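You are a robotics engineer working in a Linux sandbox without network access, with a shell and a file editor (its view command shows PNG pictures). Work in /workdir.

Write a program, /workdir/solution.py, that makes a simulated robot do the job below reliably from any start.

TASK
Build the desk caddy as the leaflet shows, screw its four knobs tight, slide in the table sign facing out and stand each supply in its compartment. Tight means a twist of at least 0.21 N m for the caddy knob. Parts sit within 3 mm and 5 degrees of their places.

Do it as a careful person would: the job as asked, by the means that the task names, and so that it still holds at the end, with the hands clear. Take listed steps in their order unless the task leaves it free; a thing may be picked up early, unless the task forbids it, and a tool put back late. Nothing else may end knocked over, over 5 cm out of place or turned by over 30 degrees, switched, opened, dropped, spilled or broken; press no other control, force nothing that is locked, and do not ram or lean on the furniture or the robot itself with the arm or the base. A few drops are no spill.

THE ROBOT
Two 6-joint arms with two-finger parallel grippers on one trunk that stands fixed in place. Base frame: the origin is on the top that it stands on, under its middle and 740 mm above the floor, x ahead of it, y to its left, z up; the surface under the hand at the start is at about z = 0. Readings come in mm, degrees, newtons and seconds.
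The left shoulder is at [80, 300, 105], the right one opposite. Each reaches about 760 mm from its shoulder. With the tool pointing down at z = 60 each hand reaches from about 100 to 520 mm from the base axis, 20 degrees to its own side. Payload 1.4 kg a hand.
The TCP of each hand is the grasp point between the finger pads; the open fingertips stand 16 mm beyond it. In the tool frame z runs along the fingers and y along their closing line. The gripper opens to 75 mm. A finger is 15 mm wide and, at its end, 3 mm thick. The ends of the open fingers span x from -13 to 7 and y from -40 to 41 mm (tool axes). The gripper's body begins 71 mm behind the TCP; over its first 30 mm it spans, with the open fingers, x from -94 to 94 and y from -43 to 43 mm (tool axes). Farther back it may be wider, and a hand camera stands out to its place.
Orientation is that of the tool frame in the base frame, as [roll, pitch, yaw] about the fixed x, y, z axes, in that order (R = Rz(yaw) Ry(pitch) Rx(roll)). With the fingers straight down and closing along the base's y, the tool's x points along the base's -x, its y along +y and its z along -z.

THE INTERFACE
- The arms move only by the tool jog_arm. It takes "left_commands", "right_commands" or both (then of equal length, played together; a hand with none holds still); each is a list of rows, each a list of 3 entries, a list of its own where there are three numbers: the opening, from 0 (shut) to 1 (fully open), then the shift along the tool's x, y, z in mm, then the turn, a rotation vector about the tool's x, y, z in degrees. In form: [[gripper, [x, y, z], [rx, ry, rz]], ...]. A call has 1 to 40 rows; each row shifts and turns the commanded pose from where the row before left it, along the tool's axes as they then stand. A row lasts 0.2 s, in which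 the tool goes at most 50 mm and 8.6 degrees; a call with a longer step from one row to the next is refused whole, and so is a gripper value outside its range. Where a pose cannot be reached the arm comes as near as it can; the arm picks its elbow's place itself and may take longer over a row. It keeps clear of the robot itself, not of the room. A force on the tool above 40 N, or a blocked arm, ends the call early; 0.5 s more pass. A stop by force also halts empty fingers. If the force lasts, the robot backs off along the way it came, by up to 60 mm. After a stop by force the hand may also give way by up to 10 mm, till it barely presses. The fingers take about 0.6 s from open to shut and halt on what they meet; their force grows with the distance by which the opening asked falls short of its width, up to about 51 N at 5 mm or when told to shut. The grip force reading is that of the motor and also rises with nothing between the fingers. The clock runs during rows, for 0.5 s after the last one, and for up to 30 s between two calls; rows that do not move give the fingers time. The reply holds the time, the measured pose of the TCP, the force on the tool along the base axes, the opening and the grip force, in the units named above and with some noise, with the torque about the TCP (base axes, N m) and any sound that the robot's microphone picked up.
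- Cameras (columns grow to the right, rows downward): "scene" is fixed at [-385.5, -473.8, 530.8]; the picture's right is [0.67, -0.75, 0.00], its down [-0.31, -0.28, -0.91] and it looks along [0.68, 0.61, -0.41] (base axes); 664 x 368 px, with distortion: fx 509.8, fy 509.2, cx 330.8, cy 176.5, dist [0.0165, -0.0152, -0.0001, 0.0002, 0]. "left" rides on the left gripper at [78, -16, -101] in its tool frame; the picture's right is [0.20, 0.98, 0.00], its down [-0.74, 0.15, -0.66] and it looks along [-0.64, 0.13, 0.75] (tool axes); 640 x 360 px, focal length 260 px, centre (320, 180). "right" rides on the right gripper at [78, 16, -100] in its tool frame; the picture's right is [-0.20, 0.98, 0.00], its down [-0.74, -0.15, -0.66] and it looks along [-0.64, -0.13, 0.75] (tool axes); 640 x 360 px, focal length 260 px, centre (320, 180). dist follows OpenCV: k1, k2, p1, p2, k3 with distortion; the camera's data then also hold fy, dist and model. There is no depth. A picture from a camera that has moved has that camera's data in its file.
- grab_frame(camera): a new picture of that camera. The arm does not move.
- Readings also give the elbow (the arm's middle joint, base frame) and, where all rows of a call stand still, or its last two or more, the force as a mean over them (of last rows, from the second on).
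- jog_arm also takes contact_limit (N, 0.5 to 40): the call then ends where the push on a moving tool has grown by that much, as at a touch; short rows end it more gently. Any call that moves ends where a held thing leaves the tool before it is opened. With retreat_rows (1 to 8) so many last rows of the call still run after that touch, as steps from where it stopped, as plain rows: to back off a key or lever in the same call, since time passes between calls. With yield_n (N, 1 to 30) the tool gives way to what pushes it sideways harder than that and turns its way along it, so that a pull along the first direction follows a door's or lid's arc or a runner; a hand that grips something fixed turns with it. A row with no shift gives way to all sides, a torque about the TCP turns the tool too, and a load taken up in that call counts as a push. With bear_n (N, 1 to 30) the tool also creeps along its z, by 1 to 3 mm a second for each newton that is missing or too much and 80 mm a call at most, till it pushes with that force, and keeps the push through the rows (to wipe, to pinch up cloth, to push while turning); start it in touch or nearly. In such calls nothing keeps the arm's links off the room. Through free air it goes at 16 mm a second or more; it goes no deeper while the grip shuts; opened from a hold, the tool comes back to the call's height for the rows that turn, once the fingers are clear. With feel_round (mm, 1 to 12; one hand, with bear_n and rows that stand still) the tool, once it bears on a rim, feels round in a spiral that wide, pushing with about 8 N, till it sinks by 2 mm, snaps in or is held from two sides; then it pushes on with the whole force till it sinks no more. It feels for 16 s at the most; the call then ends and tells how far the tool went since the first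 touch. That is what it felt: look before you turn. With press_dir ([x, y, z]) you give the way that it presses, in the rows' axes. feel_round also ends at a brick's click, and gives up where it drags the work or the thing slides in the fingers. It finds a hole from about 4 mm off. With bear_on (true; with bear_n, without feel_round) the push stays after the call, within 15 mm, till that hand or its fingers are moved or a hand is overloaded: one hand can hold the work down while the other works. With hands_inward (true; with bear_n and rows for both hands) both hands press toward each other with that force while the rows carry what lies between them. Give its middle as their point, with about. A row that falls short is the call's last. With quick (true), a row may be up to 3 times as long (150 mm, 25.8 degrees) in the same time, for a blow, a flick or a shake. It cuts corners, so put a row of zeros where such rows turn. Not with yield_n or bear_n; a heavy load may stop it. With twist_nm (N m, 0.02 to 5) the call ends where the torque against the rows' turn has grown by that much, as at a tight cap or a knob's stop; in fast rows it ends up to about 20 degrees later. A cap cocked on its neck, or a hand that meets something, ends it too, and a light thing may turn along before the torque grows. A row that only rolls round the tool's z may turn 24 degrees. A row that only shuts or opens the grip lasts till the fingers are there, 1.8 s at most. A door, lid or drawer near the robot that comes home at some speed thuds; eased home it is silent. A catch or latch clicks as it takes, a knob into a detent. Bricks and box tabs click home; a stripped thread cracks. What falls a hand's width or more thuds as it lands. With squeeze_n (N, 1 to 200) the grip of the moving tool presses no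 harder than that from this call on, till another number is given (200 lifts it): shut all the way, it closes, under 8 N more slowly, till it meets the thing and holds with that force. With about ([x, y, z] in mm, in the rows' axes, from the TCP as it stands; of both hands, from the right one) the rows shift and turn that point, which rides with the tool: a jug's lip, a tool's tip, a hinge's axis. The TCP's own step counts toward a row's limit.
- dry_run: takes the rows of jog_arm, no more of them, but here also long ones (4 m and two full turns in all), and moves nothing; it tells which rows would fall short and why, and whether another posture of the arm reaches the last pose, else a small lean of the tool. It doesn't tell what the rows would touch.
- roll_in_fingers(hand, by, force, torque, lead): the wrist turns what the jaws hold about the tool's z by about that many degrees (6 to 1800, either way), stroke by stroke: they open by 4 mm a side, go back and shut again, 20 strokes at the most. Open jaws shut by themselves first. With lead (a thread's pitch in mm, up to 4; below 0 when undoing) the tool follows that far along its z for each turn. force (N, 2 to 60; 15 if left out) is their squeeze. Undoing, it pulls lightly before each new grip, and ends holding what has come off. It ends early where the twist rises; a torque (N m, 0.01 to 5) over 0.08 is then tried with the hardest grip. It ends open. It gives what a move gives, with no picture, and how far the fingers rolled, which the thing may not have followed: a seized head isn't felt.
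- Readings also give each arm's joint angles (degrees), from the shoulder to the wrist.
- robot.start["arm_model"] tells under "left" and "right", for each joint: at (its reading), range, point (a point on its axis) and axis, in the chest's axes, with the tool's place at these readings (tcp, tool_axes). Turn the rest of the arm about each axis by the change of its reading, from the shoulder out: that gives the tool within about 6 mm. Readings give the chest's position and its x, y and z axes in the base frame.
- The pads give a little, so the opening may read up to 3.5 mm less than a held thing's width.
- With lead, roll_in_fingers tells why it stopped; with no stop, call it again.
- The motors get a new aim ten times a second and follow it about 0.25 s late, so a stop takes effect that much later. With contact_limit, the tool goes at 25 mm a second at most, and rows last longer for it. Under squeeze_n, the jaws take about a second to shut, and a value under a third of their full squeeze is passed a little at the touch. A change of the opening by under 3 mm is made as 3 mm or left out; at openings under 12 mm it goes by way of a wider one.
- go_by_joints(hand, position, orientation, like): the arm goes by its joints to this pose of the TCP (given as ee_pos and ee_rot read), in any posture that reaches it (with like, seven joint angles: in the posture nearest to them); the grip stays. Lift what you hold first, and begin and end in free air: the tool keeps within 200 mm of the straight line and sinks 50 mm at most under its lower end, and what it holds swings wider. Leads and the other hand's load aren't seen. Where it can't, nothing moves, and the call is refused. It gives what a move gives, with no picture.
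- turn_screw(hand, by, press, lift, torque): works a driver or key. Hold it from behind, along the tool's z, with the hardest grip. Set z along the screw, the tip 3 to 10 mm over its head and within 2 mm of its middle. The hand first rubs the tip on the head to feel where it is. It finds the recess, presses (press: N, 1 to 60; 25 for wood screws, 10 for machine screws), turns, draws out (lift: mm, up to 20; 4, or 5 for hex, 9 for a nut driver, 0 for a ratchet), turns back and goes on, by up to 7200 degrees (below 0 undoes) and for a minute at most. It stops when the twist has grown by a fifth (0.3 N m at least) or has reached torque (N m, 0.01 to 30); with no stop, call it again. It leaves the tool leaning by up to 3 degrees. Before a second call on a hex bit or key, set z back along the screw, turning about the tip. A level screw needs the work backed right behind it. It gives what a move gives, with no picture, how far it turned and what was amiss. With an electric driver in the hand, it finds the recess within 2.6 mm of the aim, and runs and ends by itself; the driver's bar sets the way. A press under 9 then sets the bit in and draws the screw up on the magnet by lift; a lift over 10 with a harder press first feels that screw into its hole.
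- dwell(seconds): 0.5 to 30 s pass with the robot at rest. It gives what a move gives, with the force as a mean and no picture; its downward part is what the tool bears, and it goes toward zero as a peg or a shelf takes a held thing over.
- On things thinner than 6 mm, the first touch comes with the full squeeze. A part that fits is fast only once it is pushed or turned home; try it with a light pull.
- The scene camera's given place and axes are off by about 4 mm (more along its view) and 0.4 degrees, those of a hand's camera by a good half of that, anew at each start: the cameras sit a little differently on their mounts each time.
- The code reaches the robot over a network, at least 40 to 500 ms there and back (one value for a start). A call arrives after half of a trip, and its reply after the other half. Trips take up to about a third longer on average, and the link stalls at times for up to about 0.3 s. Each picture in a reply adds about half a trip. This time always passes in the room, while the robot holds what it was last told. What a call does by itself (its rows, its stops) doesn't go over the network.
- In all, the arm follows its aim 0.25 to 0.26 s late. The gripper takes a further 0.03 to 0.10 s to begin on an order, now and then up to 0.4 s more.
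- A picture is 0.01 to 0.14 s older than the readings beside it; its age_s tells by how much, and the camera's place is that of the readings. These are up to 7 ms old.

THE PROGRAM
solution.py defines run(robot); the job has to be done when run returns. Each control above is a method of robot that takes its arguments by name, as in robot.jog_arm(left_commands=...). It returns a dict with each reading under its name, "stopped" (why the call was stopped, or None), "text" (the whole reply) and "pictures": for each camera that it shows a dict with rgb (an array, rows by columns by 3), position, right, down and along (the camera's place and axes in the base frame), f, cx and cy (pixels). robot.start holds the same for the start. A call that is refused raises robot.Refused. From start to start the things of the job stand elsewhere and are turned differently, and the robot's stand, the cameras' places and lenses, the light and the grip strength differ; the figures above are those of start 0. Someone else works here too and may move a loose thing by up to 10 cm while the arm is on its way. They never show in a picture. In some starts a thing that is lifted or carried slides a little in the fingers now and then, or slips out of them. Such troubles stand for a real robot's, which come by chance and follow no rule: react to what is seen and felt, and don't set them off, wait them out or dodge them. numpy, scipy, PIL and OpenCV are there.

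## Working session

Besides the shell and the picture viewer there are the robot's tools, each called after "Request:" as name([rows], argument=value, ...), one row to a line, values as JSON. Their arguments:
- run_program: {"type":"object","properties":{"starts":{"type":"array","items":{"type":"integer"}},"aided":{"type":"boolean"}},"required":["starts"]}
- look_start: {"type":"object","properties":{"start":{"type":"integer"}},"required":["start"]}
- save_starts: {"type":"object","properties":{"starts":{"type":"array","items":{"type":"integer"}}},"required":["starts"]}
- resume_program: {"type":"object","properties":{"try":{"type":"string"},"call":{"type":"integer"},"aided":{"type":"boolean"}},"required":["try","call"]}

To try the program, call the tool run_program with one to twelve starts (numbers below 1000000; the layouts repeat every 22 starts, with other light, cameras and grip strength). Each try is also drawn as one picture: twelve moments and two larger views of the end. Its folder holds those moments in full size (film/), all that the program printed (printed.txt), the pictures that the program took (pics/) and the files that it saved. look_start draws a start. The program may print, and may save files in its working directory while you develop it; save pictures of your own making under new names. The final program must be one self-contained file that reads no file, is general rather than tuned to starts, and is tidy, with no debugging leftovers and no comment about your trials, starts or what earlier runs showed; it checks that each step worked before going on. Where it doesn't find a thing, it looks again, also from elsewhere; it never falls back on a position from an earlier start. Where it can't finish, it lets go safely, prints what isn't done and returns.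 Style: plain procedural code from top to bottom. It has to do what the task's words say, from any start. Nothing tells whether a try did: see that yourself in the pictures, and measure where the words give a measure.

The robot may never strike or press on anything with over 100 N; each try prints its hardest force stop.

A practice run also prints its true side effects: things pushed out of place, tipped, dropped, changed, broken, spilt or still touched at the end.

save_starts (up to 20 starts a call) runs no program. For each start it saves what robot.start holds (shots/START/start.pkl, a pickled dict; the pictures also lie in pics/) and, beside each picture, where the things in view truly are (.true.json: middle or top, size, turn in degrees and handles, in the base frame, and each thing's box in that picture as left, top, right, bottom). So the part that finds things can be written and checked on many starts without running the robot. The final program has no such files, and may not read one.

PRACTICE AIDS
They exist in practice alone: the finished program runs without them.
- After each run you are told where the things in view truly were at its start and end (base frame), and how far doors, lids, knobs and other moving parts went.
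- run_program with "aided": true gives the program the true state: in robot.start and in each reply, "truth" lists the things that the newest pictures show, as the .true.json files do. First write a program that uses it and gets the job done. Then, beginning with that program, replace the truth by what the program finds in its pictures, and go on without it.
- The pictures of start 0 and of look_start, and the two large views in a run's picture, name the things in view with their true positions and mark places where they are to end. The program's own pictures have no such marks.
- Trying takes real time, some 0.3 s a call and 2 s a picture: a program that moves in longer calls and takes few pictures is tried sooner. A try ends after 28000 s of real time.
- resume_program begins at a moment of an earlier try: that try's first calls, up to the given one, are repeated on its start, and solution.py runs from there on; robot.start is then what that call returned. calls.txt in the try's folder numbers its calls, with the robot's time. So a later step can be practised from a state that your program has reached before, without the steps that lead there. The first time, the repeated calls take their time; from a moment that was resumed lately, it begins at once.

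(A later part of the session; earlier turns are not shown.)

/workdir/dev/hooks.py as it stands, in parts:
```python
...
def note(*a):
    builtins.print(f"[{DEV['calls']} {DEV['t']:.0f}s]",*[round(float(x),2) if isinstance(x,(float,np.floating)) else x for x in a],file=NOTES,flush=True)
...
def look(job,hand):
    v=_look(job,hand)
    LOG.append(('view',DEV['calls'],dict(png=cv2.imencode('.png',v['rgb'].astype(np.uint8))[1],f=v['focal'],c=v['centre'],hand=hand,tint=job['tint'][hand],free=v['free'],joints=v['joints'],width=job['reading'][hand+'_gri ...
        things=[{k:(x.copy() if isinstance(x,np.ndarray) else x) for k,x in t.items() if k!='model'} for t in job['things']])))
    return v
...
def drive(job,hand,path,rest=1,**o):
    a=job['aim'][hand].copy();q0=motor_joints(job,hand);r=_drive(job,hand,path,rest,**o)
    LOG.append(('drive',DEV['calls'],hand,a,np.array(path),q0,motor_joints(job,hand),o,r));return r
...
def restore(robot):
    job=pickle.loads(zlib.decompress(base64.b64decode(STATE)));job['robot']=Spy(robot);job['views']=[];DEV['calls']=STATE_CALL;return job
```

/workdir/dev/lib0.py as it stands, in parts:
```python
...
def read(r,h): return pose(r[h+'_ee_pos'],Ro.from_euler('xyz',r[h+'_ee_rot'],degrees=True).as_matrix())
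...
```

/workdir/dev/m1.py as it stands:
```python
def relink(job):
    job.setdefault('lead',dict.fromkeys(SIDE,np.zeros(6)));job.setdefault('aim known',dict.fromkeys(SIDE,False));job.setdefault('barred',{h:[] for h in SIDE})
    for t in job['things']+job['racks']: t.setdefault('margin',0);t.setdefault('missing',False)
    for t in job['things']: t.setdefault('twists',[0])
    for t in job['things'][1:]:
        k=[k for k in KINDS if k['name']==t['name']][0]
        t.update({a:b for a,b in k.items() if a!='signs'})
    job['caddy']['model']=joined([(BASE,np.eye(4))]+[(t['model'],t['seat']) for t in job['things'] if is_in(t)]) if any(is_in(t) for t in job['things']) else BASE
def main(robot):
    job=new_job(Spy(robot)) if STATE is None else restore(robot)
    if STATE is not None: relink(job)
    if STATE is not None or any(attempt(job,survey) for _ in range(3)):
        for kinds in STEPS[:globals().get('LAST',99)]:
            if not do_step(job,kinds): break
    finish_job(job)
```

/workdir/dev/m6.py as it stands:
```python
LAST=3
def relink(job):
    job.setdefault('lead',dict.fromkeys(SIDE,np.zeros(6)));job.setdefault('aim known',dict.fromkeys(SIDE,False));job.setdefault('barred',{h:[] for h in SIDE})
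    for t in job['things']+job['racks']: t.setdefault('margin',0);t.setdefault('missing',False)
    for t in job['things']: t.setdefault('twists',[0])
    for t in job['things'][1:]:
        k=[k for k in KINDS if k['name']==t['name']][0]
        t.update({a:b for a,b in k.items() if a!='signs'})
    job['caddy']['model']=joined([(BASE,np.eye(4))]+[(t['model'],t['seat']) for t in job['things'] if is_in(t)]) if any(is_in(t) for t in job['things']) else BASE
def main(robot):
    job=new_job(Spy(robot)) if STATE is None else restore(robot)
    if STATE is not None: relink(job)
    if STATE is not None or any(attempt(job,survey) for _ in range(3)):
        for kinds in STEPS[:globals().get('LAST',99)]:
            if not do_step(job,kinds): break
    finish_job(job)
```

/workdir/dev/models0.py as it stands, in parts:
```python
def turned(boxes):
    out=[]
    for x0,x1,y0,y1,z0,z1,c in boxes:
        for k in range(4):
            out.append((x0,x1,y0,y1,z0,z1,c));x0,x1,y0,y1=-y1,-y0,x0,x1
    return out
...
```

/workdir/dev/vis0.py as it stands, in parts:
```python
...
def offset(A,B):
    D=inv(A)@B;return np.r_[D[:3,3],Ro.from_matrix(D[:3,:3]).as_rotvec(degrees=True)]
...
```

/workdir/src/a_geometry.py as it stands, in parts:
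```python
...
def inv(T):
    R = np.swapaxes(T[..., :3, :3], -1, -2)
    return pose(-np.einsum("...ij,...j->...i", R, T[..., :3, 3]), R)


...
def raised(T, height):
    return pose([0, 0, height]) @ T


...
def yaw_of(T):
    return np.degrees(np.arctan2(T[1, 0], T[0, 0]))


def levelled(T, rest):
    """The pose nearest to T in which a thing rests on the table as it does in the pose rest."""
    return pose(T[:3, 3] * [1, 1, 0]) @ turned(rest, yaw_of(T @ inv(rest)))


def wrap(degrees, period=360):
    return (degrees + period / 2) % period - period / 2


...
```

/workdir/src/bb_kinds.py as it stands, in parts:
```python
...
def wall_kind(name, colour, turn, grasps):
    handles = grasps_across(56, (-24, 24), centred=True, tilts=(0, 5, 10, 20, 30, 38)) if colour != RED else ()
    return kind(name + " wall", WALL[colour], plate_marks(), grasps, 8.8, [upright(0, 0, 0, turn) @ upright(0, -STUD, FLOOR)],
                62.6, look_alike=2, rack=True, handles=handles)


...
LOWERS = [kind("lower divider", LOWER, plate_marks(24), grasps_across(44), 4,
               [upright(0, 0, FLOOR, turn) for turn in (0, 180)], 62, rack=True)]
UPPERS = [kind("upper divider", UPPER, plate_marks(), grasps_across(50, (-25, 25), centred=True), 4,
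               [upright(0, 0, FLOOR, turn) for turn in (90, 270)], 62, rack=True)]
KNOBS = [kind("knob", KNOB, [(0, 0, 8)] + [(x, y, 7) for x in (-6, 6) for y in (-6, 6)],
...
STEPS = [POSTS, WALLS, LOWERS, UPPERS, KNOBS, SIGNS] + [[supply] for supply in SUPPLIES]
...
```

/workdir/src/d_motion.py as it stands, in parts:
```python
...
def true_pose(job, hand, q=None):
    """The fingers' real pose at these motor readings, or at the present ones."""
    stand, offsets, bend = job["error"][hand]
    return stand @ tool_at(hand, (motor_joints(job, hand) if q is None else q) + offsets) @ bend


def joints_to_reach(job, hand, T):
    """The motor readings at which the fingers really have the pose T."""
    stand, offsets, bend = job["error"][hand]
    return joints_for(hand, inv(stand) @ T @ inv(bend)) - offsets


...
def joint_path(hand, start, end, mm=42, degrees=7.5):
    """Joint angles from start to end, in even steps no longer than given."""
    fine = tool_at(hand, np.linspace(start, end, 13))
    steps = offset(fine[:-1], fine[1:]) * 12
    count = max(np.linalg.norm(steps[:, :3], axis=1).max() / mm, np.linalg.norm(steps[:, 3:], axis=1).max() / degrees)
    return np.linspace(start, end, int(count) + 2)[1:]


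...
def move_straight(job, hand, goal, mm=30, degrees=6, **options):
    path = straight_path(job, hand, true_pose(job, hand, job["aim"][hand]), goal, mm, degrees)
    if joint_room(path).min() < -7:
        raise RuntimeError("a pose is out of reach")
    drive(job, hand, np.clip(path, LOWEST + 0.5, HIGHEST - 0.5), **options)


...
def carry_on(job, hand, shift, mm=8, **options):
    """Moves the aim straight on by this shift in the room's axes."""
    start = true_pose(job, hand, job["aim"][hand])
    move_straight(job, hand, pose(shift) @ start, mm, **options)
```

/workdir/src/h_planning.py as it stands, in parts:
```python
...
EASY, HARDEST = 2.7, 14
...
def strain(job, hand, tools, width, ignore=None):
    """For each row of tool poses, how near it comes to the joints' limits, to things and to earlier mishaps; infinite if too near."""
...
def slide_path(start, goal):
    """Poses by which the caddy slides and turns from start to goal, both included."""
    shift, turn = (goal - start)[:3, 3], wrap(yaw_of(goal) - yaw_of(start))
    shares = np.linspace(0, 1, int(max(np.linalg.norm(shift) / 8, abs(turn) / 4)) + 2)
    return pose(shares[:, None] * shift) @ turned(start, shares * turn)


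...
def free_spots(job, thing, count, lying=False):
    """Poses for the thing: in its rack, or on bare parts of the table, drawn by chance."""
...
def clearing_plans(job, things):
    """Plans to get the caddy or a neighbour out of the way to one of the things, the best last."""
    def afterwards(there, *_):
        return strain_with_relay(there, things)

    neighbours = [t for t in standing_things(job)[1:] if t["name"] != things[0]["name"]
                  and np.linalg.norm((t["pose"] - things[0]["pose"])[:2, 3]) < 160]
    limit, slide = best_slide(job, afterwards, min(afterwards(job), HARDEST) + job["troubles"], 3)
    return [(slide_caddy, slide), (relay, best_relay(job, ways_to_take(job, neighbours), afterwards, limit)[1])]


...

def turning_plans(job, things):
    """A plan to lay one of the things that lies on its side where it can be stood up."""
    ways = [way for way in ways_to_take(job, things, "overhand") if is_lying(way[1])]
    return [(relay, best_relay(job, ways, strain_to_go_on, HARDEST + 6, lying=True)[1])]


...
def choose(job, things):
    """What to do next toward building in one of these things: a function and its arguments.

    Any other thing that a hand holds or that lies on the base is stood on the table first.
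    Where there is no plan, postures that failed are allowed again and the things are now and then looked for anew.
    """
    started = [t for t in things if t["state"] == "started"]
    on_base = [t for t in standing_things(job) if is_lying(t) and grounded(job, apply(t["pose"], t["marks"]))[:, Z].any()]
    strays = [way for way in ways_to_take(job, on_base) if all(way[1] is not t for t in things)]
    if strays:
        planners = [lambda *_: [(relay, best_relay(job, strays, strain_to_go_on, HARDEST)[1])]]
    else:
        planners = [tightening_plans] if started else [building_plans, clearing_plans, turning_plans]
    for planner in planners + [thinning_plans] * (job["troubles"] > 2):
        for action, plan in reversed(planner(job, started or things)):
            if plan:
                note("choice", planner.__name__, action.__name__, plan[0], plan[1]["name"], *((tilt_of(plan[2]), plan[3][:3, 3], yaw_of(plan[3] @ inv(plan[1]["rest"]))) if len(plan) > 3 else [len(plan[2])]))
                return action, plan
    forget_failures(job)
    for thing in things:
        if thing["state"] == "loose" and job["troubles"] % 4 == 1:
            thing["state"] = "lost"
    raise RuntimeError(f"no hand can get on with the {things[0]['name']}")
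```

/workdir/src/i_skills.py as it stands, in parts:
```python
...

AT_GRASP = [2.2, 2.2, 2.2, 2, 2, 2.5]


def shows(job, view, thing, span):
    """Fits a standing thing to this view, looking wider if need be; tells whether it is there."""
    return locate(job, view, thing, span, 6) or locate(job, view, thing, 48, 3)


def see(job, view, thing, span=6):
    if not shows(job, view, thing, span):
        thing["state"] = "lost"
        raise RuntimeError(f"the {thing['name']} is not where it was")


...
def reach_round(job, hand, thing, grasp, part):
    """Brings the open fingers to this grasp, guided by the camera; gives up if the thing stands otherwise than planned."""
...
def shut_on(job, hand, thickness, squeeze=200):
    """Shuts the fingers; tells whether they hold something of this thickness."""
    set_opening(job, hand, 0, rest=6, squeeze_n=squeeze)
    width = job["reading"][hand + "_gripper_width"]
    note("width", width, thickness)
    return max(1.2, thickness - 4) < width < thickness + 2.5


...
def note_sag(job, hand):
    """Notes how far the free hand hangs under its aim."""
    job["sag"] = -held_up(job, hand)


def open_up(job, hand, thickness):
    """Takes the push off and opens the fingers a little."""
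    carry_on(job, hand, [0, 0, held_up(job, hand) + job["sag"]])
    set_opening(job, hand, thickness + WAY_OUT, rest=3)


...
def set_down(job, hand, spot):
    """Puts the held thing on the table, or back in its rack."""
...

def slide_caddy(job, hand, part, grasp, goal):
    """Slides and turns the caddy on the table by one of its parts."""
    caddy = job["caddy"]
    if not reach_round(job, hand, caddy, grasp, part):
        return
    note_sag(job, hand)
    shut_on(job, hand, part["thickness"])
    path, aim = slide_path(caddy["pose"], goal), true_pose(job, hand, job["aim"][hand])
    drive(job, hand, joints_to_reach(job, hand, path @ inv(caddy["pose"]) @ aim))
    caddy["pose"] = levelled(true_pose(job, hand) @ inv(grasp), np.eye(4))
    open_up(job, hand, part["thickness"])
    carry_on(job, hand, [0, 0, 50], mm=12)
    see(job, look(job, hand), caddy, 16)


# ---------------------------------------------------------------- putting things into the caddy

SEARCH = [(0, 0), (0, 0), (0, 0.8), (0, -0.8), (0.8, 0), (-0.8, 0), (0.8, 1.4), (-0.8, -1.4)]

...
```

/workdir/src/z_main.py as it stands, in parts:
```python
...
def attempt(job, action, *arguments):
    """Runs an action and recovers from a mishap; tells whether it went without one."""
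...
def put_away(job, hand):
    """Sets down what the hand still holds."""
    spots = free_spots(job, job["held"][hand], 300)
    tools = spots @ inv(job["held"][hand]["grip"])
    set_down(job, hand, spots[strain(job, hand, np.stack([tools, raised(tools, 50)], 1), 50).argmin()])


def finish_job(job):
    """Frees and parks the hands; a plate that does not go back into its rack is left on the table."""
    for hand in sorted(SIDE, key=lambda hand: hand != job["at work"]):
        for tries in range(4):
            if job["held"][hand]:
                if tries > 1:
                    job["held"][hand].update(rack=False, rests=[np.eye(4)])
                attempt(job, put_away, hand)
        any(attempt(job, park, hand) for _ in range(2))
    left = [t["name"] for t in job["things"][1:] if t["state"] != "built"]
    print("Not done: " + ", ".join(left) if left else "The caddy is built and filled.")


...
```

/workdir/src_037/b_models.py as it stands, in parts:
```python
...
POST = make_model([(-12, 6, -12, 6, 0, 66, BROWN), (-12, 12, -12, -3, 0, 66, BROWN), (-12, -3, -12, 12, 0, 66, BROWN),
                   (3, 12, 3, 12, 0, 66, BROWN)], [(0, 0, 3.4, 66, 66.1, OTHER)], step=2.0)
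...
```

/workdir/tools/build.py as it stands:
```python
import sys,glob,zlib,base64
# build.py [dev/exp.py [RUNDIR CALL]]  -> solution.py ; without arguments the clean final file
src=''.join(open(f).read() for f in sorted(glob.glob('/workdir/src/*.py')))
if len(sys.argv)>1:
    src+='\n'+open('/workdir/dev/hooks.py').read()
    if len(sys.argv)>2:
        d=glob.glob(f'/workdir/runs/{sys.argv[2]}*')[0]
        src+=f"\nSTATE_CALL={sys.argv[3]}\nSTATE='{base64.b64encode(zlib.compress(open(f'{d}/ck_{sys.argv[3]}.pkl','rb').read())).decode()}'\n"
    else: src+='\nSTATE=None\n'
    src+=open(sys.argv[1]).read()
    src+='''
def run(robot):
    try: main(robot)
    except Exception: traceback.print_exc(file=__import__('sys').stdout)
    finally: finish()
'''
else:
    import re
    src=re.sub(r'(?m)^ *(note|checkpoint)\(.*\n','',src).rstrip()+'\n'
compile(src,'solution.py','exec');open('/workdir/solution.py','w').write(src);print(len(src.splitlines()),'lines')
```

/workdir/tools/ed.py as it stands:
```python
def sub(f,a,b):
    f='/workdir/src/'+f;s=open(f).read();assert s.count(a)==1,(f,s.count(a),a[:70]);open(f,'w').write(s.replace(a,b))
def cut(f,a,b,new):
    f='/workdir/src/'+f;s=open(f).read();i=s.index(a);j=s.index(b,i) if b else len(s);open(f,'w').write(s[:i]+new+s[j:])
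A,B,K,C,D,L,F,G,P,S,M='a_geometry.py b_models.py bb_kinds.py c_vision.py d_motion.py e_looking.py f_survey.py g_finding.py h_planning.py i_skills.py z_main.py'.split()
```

```bash
cd /workdir && cp -r src src_064 && cat > /tmp/e1.py <<'EOF'
exec(open('/workdir/tools/ed.py').read())
cut(S,'def slide_caddy(','\n\n# ---------------------------------------------------------------- putting things','''def check_socket(job, hand):
    """Looks whether the caddy has turned along with the held post; one that has left its socket is turned back into it."""
    caddy, expected = job["caddy"], job["caddy"]["pose"]
    shows(job, look(job, hand), caddy, 28)
    lag = wrap(yaw_of(caddy["pose"]) - yaw_of(expected))
    note("socket", lag, offset(expected, caddy["pose"]))
    if abs(lag) > 7:
        move_straight(job, hand, raised(turned(true_pose(job, hand, job["aim"][hand]), lag + 4 * np.sign(lag)), -4), 8, 3)
        raise RuntimeError("the post has turned on its stud")


def slide_caddy(job, hand, part, grasp, goal):
    """Slides and turns the caddy on the table by one of its parts; a post is pressed into its shallow socket and watched meanwhile."""
    caddy, by_post = job["caddy"], part["model"] is POST
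    if not reach_round(job, hand, caddy, grasp, part):
        return
    note_sag(job, hand)
    shut_on(job, hand, part["thickness"])
    tools = slide_path(caddy["pose"], goal) @ inv(caddy["pose"]) @ raised(true_pose(job, hand, job["aim"][hand]), -POST_PRESS * by_post)
    for stretch in np.array_split(tools, 1 + by_post * (len(tools) // 8)):
        drive(job, hand, joints_to_reach(job, hand, stretch))
        caddy["pose"] = levelled(true_pose(job, hand) @ inv(grasp), np.eye(4))
        if by_post:
            check_socket(job, hand)
    open_up(job, hand, part["thickness"])
    carry_on(job, hand, [0, 0, 50], mm=12)
    see(job, look(job, hand), caddy, 16)
''')
sub(S,'AT_GRASP = [2.2, 2.2, 2.2, 2, 2, 2.5]\n','AT_GRASP = [2.2, 2.2, 2.2, 2, 2, 2.5]\nPOST_PRESS = 0\n')
sub(D,'''    """Joint angles from start to end, in even steps no longer than given."""
''','''    """Joint angles from start to end, in even steps no longer than given."""
    if np.isnan(end).any():
        raise RuntimeError("a pose is out of reach")
''')
sub(P,'min(afterwards(job), HARDEST) + job["troubles"], 3)','min(afterwards(job), HARDEST) + job["random"].integers(job["troubles"] + 1), 3)')
sub(P,'''def turning_plans(job, things):''','''def easiest_spot(job, hand):
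    """Where the hand sets down what it holds with the least strain."""
    spots = free_spots(job, job["held"][hand], 300)
    tools = spots @ inv(job["held"][hand]["grip"])
    cost = strain(job, hand, np.stack([raised(tools, 10), raised(tools, 50)], 1), 50)
    if not np.isfinite(cost).any():
        raise RuntimeError(f"there is no spot for the {job['held'][hand]['name']}")
    return spots[cost.argmin()]


def freeing_plans(job, _):
    """After a mishap, a plan to set down what a hand still holds."""
    return [(relay, (hand, thing, inv(thing["grip"]), easiest_spot(job, hand)))
            for hand, thing in job["held"].items() if thing and job["troubles"]]


def turning_plans(job, things):''')
sub(P,'[building_plans, clearing_plans, turning_plans]','[building_plans, freeing_plans, clearing_plans, turning_plans]')
cut(M,'''    spots = free_spots(job, job["held"][hand], 300)''','\n\ndef finish_job','''    set_down(job, hand, easiest_spot(job, hand))
''')
sub(K,'62.6, look_alike=2, rack=True, handles=handles)','62.6, look_alike=2, rack=True, handles=handles, slack=2.8)')
sub(K,'for turn in (0, 180)], 62, rack=True)]','for turn in (0, 180)], 62, rack=True, slack=2.8)]')
sub(K,'for turn in (90, 270)], 62, rack=True)]','for turn in (90, 270)], 62, rack=True, slack=2.8)]')
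EOF
python3 /tmp/e1.py && cat dev/m6.py | tail -8; cat dev/hooks.py; grep -n "choice" runs/064_start1023/printed.txt | head -12
```

```text
    job['caddy']['model']=joined([(BASE,np.eye(4))]+[(t['model'],t['seat']) for t in job['things'] if is_in(t)]) if any(is_in(t) for t in job['things']) else BASE
def main(robot):
    job=new_job(Spy(robot)) if STATE is None else restore(robot)
    if STATE is not None: relink(job)
    if STATE is not None or any(attempt(job,survey) for _ in range(3)):
        for kinds in STEPS[:globals().get('LAST',99)]:
            if not do_step(job,kinds): break
    finish_job(job)
# ---- dev hooks
import pickle,time,base64,zlib,traceback
np.set_printoptions(precision=2,suppress=True,linewidth=190)
LOG=[];DEV=dict(calls=0,t0=time.time(),t=0,ck=[])
import builtins
NOTES=open('notes.txt','w')
def note(*a):
    builtins.print(f"[{DEV['calls']} {DEV['t']:.0f}s]",*[round(float(x),2) if isinstance(x,(float,np.floating)) else x for x in a],file=NOTES,flush=True)
def print(*a):
    note(*a);builtins.print(f"[{DEV['calls']}]",*a)
def strip(job): return {k:v for k,v in job.items() if k not in('robot','views')}
def checkpoint(job,name):
    j=strip(job);j['reading']={k:v for k,v in j['reading'].items() if k!='pictures'}
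    pickle.dump(j,open(f"ck_{DEV['calls']}.pkl",'wb'));note('CHECKPOINT',name)
class Spy:
    Refused=None
    def __init__(s,robot): s.r=robot;s.start=robot.start;s.Refused=robot.Refused;LOG.append(('start',robot.start))
    def __getattr__(s,n):
        f=getattr(s.r,n)
        def g(**k):
            DEV['calls']+=1;r=f(**k);DEV['t']=r.get('t',DEV['t'])
            if r.get('truth') is not None: DEV['truth']=r['truth']
            if r.get('stopped'): note('STOPPED',n,r['stopped'][:150])
            LOG.append(('call',DEV['calls'],n,k,{a:b for a,b in r.items() if a!='pictures'}))
            return r
        return g
_look=look
def look(job,hand):
    v=_look(job,hand)
    LOG.append(('view',DEV['calls'],dict(png=cv2.imencode('.png',v['rgb'].astype(np.uint8))[1],f=v['focal'],c=v['centre'],hand=hand,tint=job['tint'][hand],free=v['free'],joints=v['joints'],width=job['reading'][hand+'_gripper_width'],tool=v['tool'],camera=v['camera'],
        things=[{k:(x.copy() if isinstance(x,np.ndarray) else x) for k,x in t.items() if k!='model'} for t in job['things']])))
    return v
_drive=drive
def drive(job,hand,path,rest=1,**o):
    a=job['aim'][hand].copy();q0=motor_joints(job,hand);r=_drive(job,hand,path,rest,**o)
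    LOG.append(('drive',DEV['calls'],hand,a,np.array(path),q0,motor_joints(job,hand),o,r));return r
def truth(name): return [(t['centre'],t.get('yaw'),t.get('tilt')) for t in DEV.get('truth',[]) if name in t['name']]
def finish():
    pickle.dump(LOG,open('log.pkl','wb'));note('real time',time.time()-DEV['t0'])
def restore(robot):
    job=pickle.loads(zlib.decompress(base64.b64decode(STATE)));job['robot']=Spy(robot);job['views']=[];DEV['calls']=STATE_CALL;return job
```

```bash
cd /workdir && head -2 dev/m6.py | cut -c1-80; grep -n "choice" runs/064_start1023/notes.txt | head -10; (echo "LAST=2"; cat dev/m1.py) > dev/m7.py; cat > dev/m8.py <<'EOF'
exec_limit=2
EOF
cat dev/m1.py >> dev/m8.py; cat >> dev/m8.py <<'EOF'
def main(robot):
    job=restore(robot);relink(job)
    for n in range(exec_limit):
        kinds=[ks for ks in STEPS if any(t['state']!='built' and t['name'] in [k['name'] for k in ks] for t in job['things'])][0]
        left=[t for t in job['things'] if t['state']!='built' and t['name'] in [k['name'] for k in kinds]]
        job['troubles']+=not attempt(job,advance,left)
EOF
python3 tools/build.py dev/m8.py 064_start1023 266
```

```text
LAST=3
def relink(job):
730:[144 218s] choice building_plans build left post 15.0 [54.  54.   6.6] 0.0
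786:[189 310s] choice building_plans build left post 15.0 [-54.   54.    6.6] -90.0
828:[224 356s] choice building_plans build left post 30.0 [ 54.  -54.    6.6] -180.0
881:[266 415s] choice building_plans slide_caddy left post 15.0 [213.7  229.52  -0.2 ] 45.18
896:[281 444s] choice building_plans slide_caddy left post 15.0 [207.42 214.55  -0.35] 36.1
908:[294 477s] choice building_plans slide_caddy left post 15.0 [202.46 204.06  -0.62] 43.32
920:[307 504s] choice building_plans slide_caddy left post 15.0 [201.94 201.87  -0.32] 42.12
931:[320 530s] choice building_plans build left post 15.0 [-54.  -54.    6.6] -180.0
973:[355 584s] choice building_plans build left blue wall 10.0 [-54.   0.  10.] -90.0
1007:[386 631s] choice building_plans build left green wall 0.0 [ 0. 54. 10.] 0.0
2580 lines
```

Request:
resume_program(try="064_start1023", call=266)

```text
start 1023: the program ran to its end; ended at 478 s after 35 calls; force stops 0; side effects: none; picture: runs/065_start1023/film.png
truly, at the start (base frame, mm): caddy base middle [212.0, 226.0, 40.0], turned -73.0 degrees; corner post middle [238.0, 492.0, 33.0], turned 158.0 degrees; corner post middle [311.0, 548.0, 33.0], turned -31.0 degrees; corner post middle [65.0, 493.0, 33.0], turned 49.0 degrees; corner post middle [105.0, 542.0, 33.0], turned -94.0 degrees; red caddy wall middle [203.0, 405.0, 36.0], turned -90.0 degrees; yellow caddy wall middle [294.0, 405.0, 36.0], turned -90.0 degrees; green caddy wall middle [338.0, 405.0, 36.0], turned -90.0 degrees; blue caddy wall middle [250.0, 405.0, 36.0], turned -90.0 degrees; lower divider middle [255.0, 45.0, 35.0], turned -90.0 degrees; upper divider middle [295.0, 45.0, 35.0], turned -90.0 degrees; table sign middle [190.0, 45.0, 30.0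], turned -90.0 degrees; crayon tube middle [137.0, -161.0, 51.0], turned -63.0 degrees; glue bottle middle [120.0, 9.0, 65.0], turned -151.0 degrees; pencil tube middle [119.0, -59.0, 56.0], turned -108.0 degrees; caddy knob middle [313.0, -133.0, 7.0], turned 80.0 degrees
truly, at the end (base frame, mm): caddy base middle [201.0, 219.0, 40.0], turned -139.0 degrees; corner post middle [196.0, 143.0, 40.0], turned 40.0 degrees; corner post middle [125.0, 225.0, 40.0], turned -49.0 degrees; corner post middle [65.0, 493.0, 33.0], turned 49.0 degrees; corner post middle [277.0, 214.0, 40.0], turned 132.0 degrees; red caddy wall middle [203.0, 405.0, 36.0], turned -90.0 degrees; lower divider middle [255.0, 45.0, 35.0], turned -90.0 degrees; upper divider middle [295.0, 45.0, 35.0], turned -90.0 degrees; table sign middle [190.0, 45.0, 30.0], turned -90.0 degrees; crayon tube middle [137.0, -161.0, 51.0], turned -63.0 degrees; glue stick middle [312.0, -77.0, 55.0], turned -57.0 degrees; glue bottle middle [120.0, 9.0, 65.0], turned -151.0 degrees; pencil tube middle [119.0, -59.0, 56.0], turned -108.0 degrees; caddy knob middle [313.0, -133.0, 7.0], turned 80.0 degrees; caddy knob middle [413.0, -123.0, 7.0], turned 153.0 degrees; caddy knob middle [387.0, 92.0, 7.0], turned 126.0 degrees
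[279] Trouble: the post has turned on its stud
```

```bash
cd /workdir && cut -c1-170 runs/065_start1023/notes.txt | grep -v "\] lag"; sed -i 's/^POST_PRESS = 0/POST_PRESS = 2.5/' src/i_skills.py; python3 tools/build.py dev/m8.py 064_start1023 266
```

```text
[266 0s] direct post inf
[266 0s] choice building_plans slide_caddy left post 15.0 [213.7  229.52  -0.2 ] 45.18
[269 427s] locate caddy 0.8 0.94 [-0.89 -0.11 -0.15  0.04 -0.11 -0.07]
[270 427s] reach miss [ -0.8    0.7  -22.64   0.02  -0.25  -0.29]
[272 429s] locate caddy 0.77 0.95 [ 0.4  -0.26  0.04 -0.12 -0.06 -0.  ]
[272 429s] reach miss [-2.68  1.69  1.93 -0.05 -0.04 -0.16]
[274 432s] locate caddy 0.83 0.94 [-0.12 -0.03 -0.07  0.1   0.04  0.08]
[274 432s] reach miss [ 0.3  -0.35  0.12  0.   -0.1   0.18]
[275 434s] settle [ 1.51 -0.71 -0.1  -0.08 -0.02 -0.1 ]
[276 436s] width 23.5 24
[278 438s] locate caddy 0.74 0.94 [11.58 -7.14  0.01 -0.02 -0.91 11.12]
[278 438s] socket 11.12 [11.58 -7.14  0.01 -0.02 -0.91 11.12]
[279 441s] Trouble: the post has turned on its stud
[281 445s] direct post inf
[281 445s] choice building_plans slide_caddy left post 0.0 [205.63 219.8    0.01] 37.93
[284 456s] locate caddy 0.96 0.95 [ 0.88 -2.13 -0.    0.21  0.76  2.05]
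[285 456s] reach miss [  0.39   2.38 -22.54   0.68   0.33   2.  ]
[287 459s] locate caddy 0.93 0.96 [ 0.87  0.01 -0.43  0.04  0.04 -0.15]
[287 459s] reach miss [-0.59  1.69  1.76  0.01  0.43 -0.05]
[289 461s] locate caddy 0.91 0.95 [-0.05 -0.15  0.25  0.01  0.01 -0.15]
[289 461s] reach miss [-0.52  0.27 -2.47 -0.16 -0.54 -0.13]
[290 464s] settle [-0.63 -0.39  0.77  0.24 -0.23 -0.31]
[291 466s] width 23.5 24
[293 468s] locate caddy 0.88 0.95 [ 1.26 -0.83  0.23  0.2  -0.33  1.42]
[293 468s] socket 1.42 [ 1.26 -0.83  0.23  0.2  -0.33  1.42]
[295 470s] locate caddy 0.87 0.95 [ 1.26 -0.84  0.13  0.23 -0.37  1.42]
[295 470s] socket 1.42 [ 1.26 -0.84  0.13  0.23 -0.37  1.42]
[297 473s] locate caddy 0.91 0.95 [ 1.23 -0.87 -0.13  0.24 -0.5   1.42]
[297 473s] socket 1.42 [ 1.23 -0.87 -0.13  0.24 -0.5   1.42]
[301 478s] locate caddy 0.93 0.94 [-0.29 -0.58 -0.05  0.06  0.28  0.21]
[301 478s] real time 439.72
2580 lines
```

Request:
resume_program(try="064_start1023", call=266)

```text
start 1023: the program ran to its end; ended at 495 s after 51 calls; force stops 0; side effects: none; picture: runs/066_start1023/film.png
truly, at the start (base frame, mm): caddy base middle [212.0, 226.0, 40.0], turned -73.0 degrees; corner post middle [238.0, 492.0, 33.0], turned 158.0 degrees; corner post middle [311.0, 548.0, 33.0], turned -31.0 degrees; corner post middle [65.0, 493.0, 33.0], turned 49.0 degrees; corner post middle [105.0, 542.0, 33.0], turned -94.0 degrees; red caddy wall middle [203.0, 405.0, 36.0], turned -90.0 degrees; yellow caddy wall middle [294.0, 405.0, 36.0], turned -90.0 degrees; green caddy wall middle [338.0, 405.0, 36.0], turned -90.0 degrees; blue caddy wall middle [250.0, 405.0, 36.0], turned -90.0 degrees; lower divider middle [255.0, 45.0, 35.0], turned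 -90.0 degrees; upper divider middle [295.0, 45.0, 35.0], turned -90.0 degrees; table sign middle [190.0, 45.0, 30.0], turned -90.0 degrees; crayon tube middle [137.0, -161.0, 51.0], turned -63.0 degrees; glue bottle middle [120.0, 9.0, 65.0], turned -151.0 degrees; pencil tube middle [119.0, -59.0, 56.0], turned -108.0 degrees; caddy knob middle [313.0, -133.0, 7.0], turned 80.0 degrees
truly, at the end (base frame, mm): caddy base middle [209.0, 230.0, 40.0], turned -131.0 degrees; corner post middle [214.0, 154.0, 40.0], turned 48.0 degrees; corner post middle [133.0, 225.0, 40.0], turned -41.0 degrees; corner post middle [204.0, 306.0, 40.0], turned -131.0 degrees; corner post middle [286.0, 235.0, 40.0], turned 139.0 degrees; red caddy wall middle [203.0, 405.0, 36.0], turned -90.0 degrees; yellow caddy wall middle [294.0, 405.0, 36.0], turned -90.0 degrees; green caddy wall middle [338.0, 405.0, 36.0], turned -90.0 degrees; blue caddy wall middle [250.0, 405.0, 36.0], turned -90.0 degrees; lower divider middle [255.0, 45.0, 35.0], turned -90.0 degrees; upper divider middle [295.0, 45.0, 35.0], turned -90.0 degrees; table sign middle [190.0, 45.0, 30.0], turned -90.0 degrees; crayon tube middle [137.0, -161.0, 51.0], turned -63.0 degrees; glue stick middle [312.0, -77.0, 55.0], turned -57.0 degrees; glue bottle middle [120.0, 9.0, 65.0], turned -151.0 degrees; pencil tube middle [119.0, -59.0, 56.0], turned -108.0 degrees
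```

```bash
cd /workdir && grep -h socket runs/066_start1023/notes.txt; awk -F'[][ ]' '$2>=415 && $2<=500' runs/064_start535/notes.txt | grep -E "signs|locate yellow|choice|Trouble" | cut -c1-150; cat dev/z33.py; sed -n 1,60p src/b_models.py
```

```text
[278 437s] socket 1.95 [ 1.98 -1.09 -0.53  0.38 -0.37  1.95]
[280 440s] socket 2.0 [ 2.11 -1.   -0.53  0.5  -0.27  2.  ]
[282 442s] socket 2.01 [ 2.04 -1.07 -0.59  0.46 -0.23  2.01]
[419 671s] choice building_plans build left yellow wall 30.0 [54. -0. 10.] 90.0
[424 679s] signs [ 0.   -1.43] [-0.55 -1.75]
[424 679s] locate yellow wall 0.92 0.93 [ 1.39  1.37 -1.59 -0.42 -0.73 -0.35]
[427 682s] signs [-3.  0.] [-0.55 -3.18]
[427 682s] locate yellow wall 0.77 0.84 [   0.76    0.3    -0.54    0.41    0.26 -179.9 ]
[428 684s] choice building_plans build right yellow wall 20.0 [54. -0. 10.] -90.0
[433 693s] signs [-2.55  0.  ] [-3.18 -3.55]
[433 693s] locate yellow wall 0.98 0.95 [   7.79    0.88   -0.27    2.92   -0.42 -179.18]
[434 694s] choice building_plans build left yellow wall 30.0 [54. -0. 10.] 90.0
[439 703s] signs [ 0.   -1.24] [-3.55 -5.73]
[439 703s] locate yellow wall 0.94 0.93 [ 8.    0.63  0.69 -0.25 -1.72 -0.93]
[442 706s] signs [-2.8  0. ] [-3.55 -6.97]
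[442 706s] locate yellow wall 0.73 0.88 [ 3.49  0.86 -3.6  -0.26  1.27 -0.33]
[443 708s] choice building_plans build left yellow wall 30.0 [54. -0. 10.] 90.0
[446 710s] signs [ 0.   -1.95] [-6.35 -6.97]
[446 710s] locate yellow wall 0.91 0.92 [-1.97 -0.52  3.12  0.22 -1.59  0.13]
[449 712s] signs [-2.66  0.  ] [-6.35 -8.92]
[449 712s] locate yellow wall 0.76 0.84 [   0.56    1.28   -0.21   -0.57    1.44 -179.36]
[450 714s] choice building_plans build right yellow wall 20.0 [54. -0. 10.] -90.0
[455 723s] signs [-2.57  0.  ] [-8.92 -9.02]
[455 723s] locate yellow wall 0.92 0.95 [   9.11    2.63    1.2     1.88    0.88 -179.54]
[456 725s] choice building_plans build left yellow wall 30.0 [54. -0. 10.] 90.0
[461 734s] signs [ 0.   -0.97] [ -9.02 -11.49]
[461 734s] locate yellow wall 0.91 0.91 [ 6.54  0.65 -0.07 -0.52 -1.13 -0.91]
[464 736s] signs [-2.09  0.  ] [ -9.02 -12.46]
[464 736s] locate yellow wall 0.72 0.86 [ 3.16  0.75 -3.37 -0.18  0.86 -0.25]
[466 739s] signs [-2.83  0.  ] [-11.11 -12.46]
[466 739s] locate yellow wall 0.79 0.82 [   0.33    0.96    1.94    1.73    1.6  -179.48]
[467 741s] choice building_plans build right yellow wall 20.0 [54. -0. 10.] -90.0
[472 750s] signs [-2.55  0.  ] [-12.46 -13.93]
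[472 750s] locate yellow wall 0.94 0.94 [   7.94    2.59    3.07    2.45    0.75 -179.52]
[473 751s] choice building_plans build left yellow wall 30.0 [54. -0. 10.] 90.0
[478 760s] signs [ 0.   -1.33] [-13.93 -15.01]
[478 760s] locate yellow wall 0.9 0.92 [ 2.78  0.91 -0.57 -0.28 -1.22 -0.59]
[481 763s] signs [-3.  0.] [-13.93 -16.34]
[481 763s] locate yellow wall 0.79 0.87 [   3.05    1.23   -1.41    0.23    0.84 -179.92]
[482 765s] choice building_plans build right yellow wall 20.0 [54. -0. 10.] -90.0
[487 774s] signs [-2.38  0.  ] [-16.34 -16.93]
[487 774s] locate yellow wall 0.96 0.96 [   9.4     1.66   -0.25    2.57    0.27 -179.11]
[488 776s] choice building_plans build left yellow wall 30.0 [54. -0. 10.] 90.0
[493 784s] signs [ 0.   -1.87] [-16.93 -18.72]
[493 784s] locate yellow wall 0.95 0.9 [ 6.64  0.29  1.86 -0.24 -1.53 -1.11]
[496 787s] signs [-0.02  0.  ] [-16.93 -20.59]
[496 787s] locate yellow wall 0.9 0.81 [ 0.47  0.3  -0.85 -0.18 -0.04  0.16]
[498 790s] signs [-0.98  0.  ] [-16.95 -20.59]
[498 790s] locate yellow wall 0.83 0.7 [-1.39  0.31  0.8   0.09 -0.    0.1 ]
exec(open('/workdir/dev/off.py').read())
# z33.py RUN call,call,... [scale]: views with what is believed
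r=sys.argv[1];calls=[int(c) for c in sys.argv[2].split(',')];L=log(r);allv=[l[1] for l in L if l[0]=='view']
ims=[]
for c in calls:
    c=min(allv,key=lambda a:abs(a-c));v=toview([l[2] for l in L if l[0]=='view' and l[1]==c][0])
    im=draw(v,s=float(sys.argv[3]) if len(sys.argv)>3 else 1,crop=eval(sys.argv[4]) if len(sys.argv)>4 else None);cv2.putText(im,str(c),(5,20),0,.6,(0,0,255),2);ims.append(im)
n=max(1,1400//ims[0].shape[1])
while len(ims)%n: ims.append(0*ims[0])
cv2.imwrite('/workdir/v/v1.png',np.vstack([np.hstack(ims[i:i+n]) for i in range(0,len(ims),n)]))
# ---------------------------------------------------------------- shapes of the things

TABLE, WOOD, BROWN, RED, YELLOW, GREEN, BLUE, TEAL, WHITE, ORANGE, PURPLE, BLACK, OTHER = range(13)


def make_model(boxes=(), cylinders=(), hulls=(), lines=(), step=2.5):
    """A shape with points along its edges.

    Boxes are (x0, x1, y0, y1, z0, z1, colour), upright cylinders (x, y, radius, z0, z1, colour),
    hulls are corner lists of black convex pieces, and lines are further edges (from, to).
    """
    boxes, cylinders = np.array(boxes, float).reshape(-1, 7), np.array(cylinders, float).reshape(-1, 6)
    low, high = np.minimum(boxes[:, 0:6:2], boxes[:, 1:6:2]), np.maximum(boxes[:, 0:6:2], boxes[:, 1:6:2])
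    points, directions, unit = [np.zeros((0, 3))], [np.zeros((0, 3))], np.eye(3)
    for lo, hi in zip(low, high):
        for i in np.flatnonzero(hi - lo >= 2):
            j, k = (i + 1) % 3, (i + 2) % 3
            around = 0.01 * np.array([a * unit[j] + b * unit[k] for a in (-1, 1) for b in (-1, 1)])
            for u, v in ((lo[j], lo[k]), (lo[j], hi[k]), (hi[j], lo[k]), (hi[j], hi[k])):
                p = spaced(lo[i], hi[i], step)[:, None] * unit[i] + u * unit[j] + v * unit[k]
                near = (p[:, None] + around)[:, :, None]
                filled = ((near > low) & (near < high)).all(3).any(2).sum(1)
                p = p[(filled == 1) | ((filled == 3) & ((hi - lo).min() > 0.5))]
                points.append(p)
                directions.append(np.tile(unit[i], (len(p), 1)))
    for x, y, radius, z0, z1, _ in cylinders:
        rim = spin(Z, spaced(0, 360, min(30, np.degrees(step / radius))))
        for z in (z0, z1) if z1 - z0 > 0.5 else (z1,):
            points.append([x, y, z] + radius * rim[..., X])
            directions.append(rim[..., Y])
    for a, b in np.array(lines, float):
        length = np.linalg.norm(b - a)
        points.append(a + spaced(0, 1, step / length)[:, None] * (b - a))
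        directions.append(np.tile((b - a) / length, (len(points[-1]), 1)))
    points = np.vstack(points)
    return dict(boxes=boxes, low=low, high=high, cylinders=cylinders, step=step,
                hulls=[ConvexHull(corners).equations for corners in hulls],
                colours=np.r_[boxes[:, 6], cylinders[:, 5], [BLACK] * len(hulls)].astype(int),
                points=points, directions=np.vstack(directions), bounds=(points.min(0), points.max(0)))


def spaced(start, end, step):
    count = max(4, int((end - start) / step))
    return start + (np.arange(count) + 0.5) / count * (end - start)


def mirrored(boxes):
    return boxes + [(-b[1], -b[0]) + b[2:] for b in boxes]


def joined(parts):
    """One model from (model, pose) pairs that are turned by quarter turns only."""
    boxes, cylinders = [], []
    for model, T in parts:
        for lo, hi, colour in zip(apply(T, model["low"]), apply(T, model["high"]), model["colours"]):
            boxes.append([*np.c_[lo, hi].ravel().round(3), colour])
        for x, y, radius, z0, z1, colour in model["cylinders"]:
            cylinders.append([*apply(T, np.array([x, y, 0]))[:2], radius, z0 + T[2, 3], z1 + T[2, 3], colour])
    return make_model(boxes, cylinders, step=3.0)
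```

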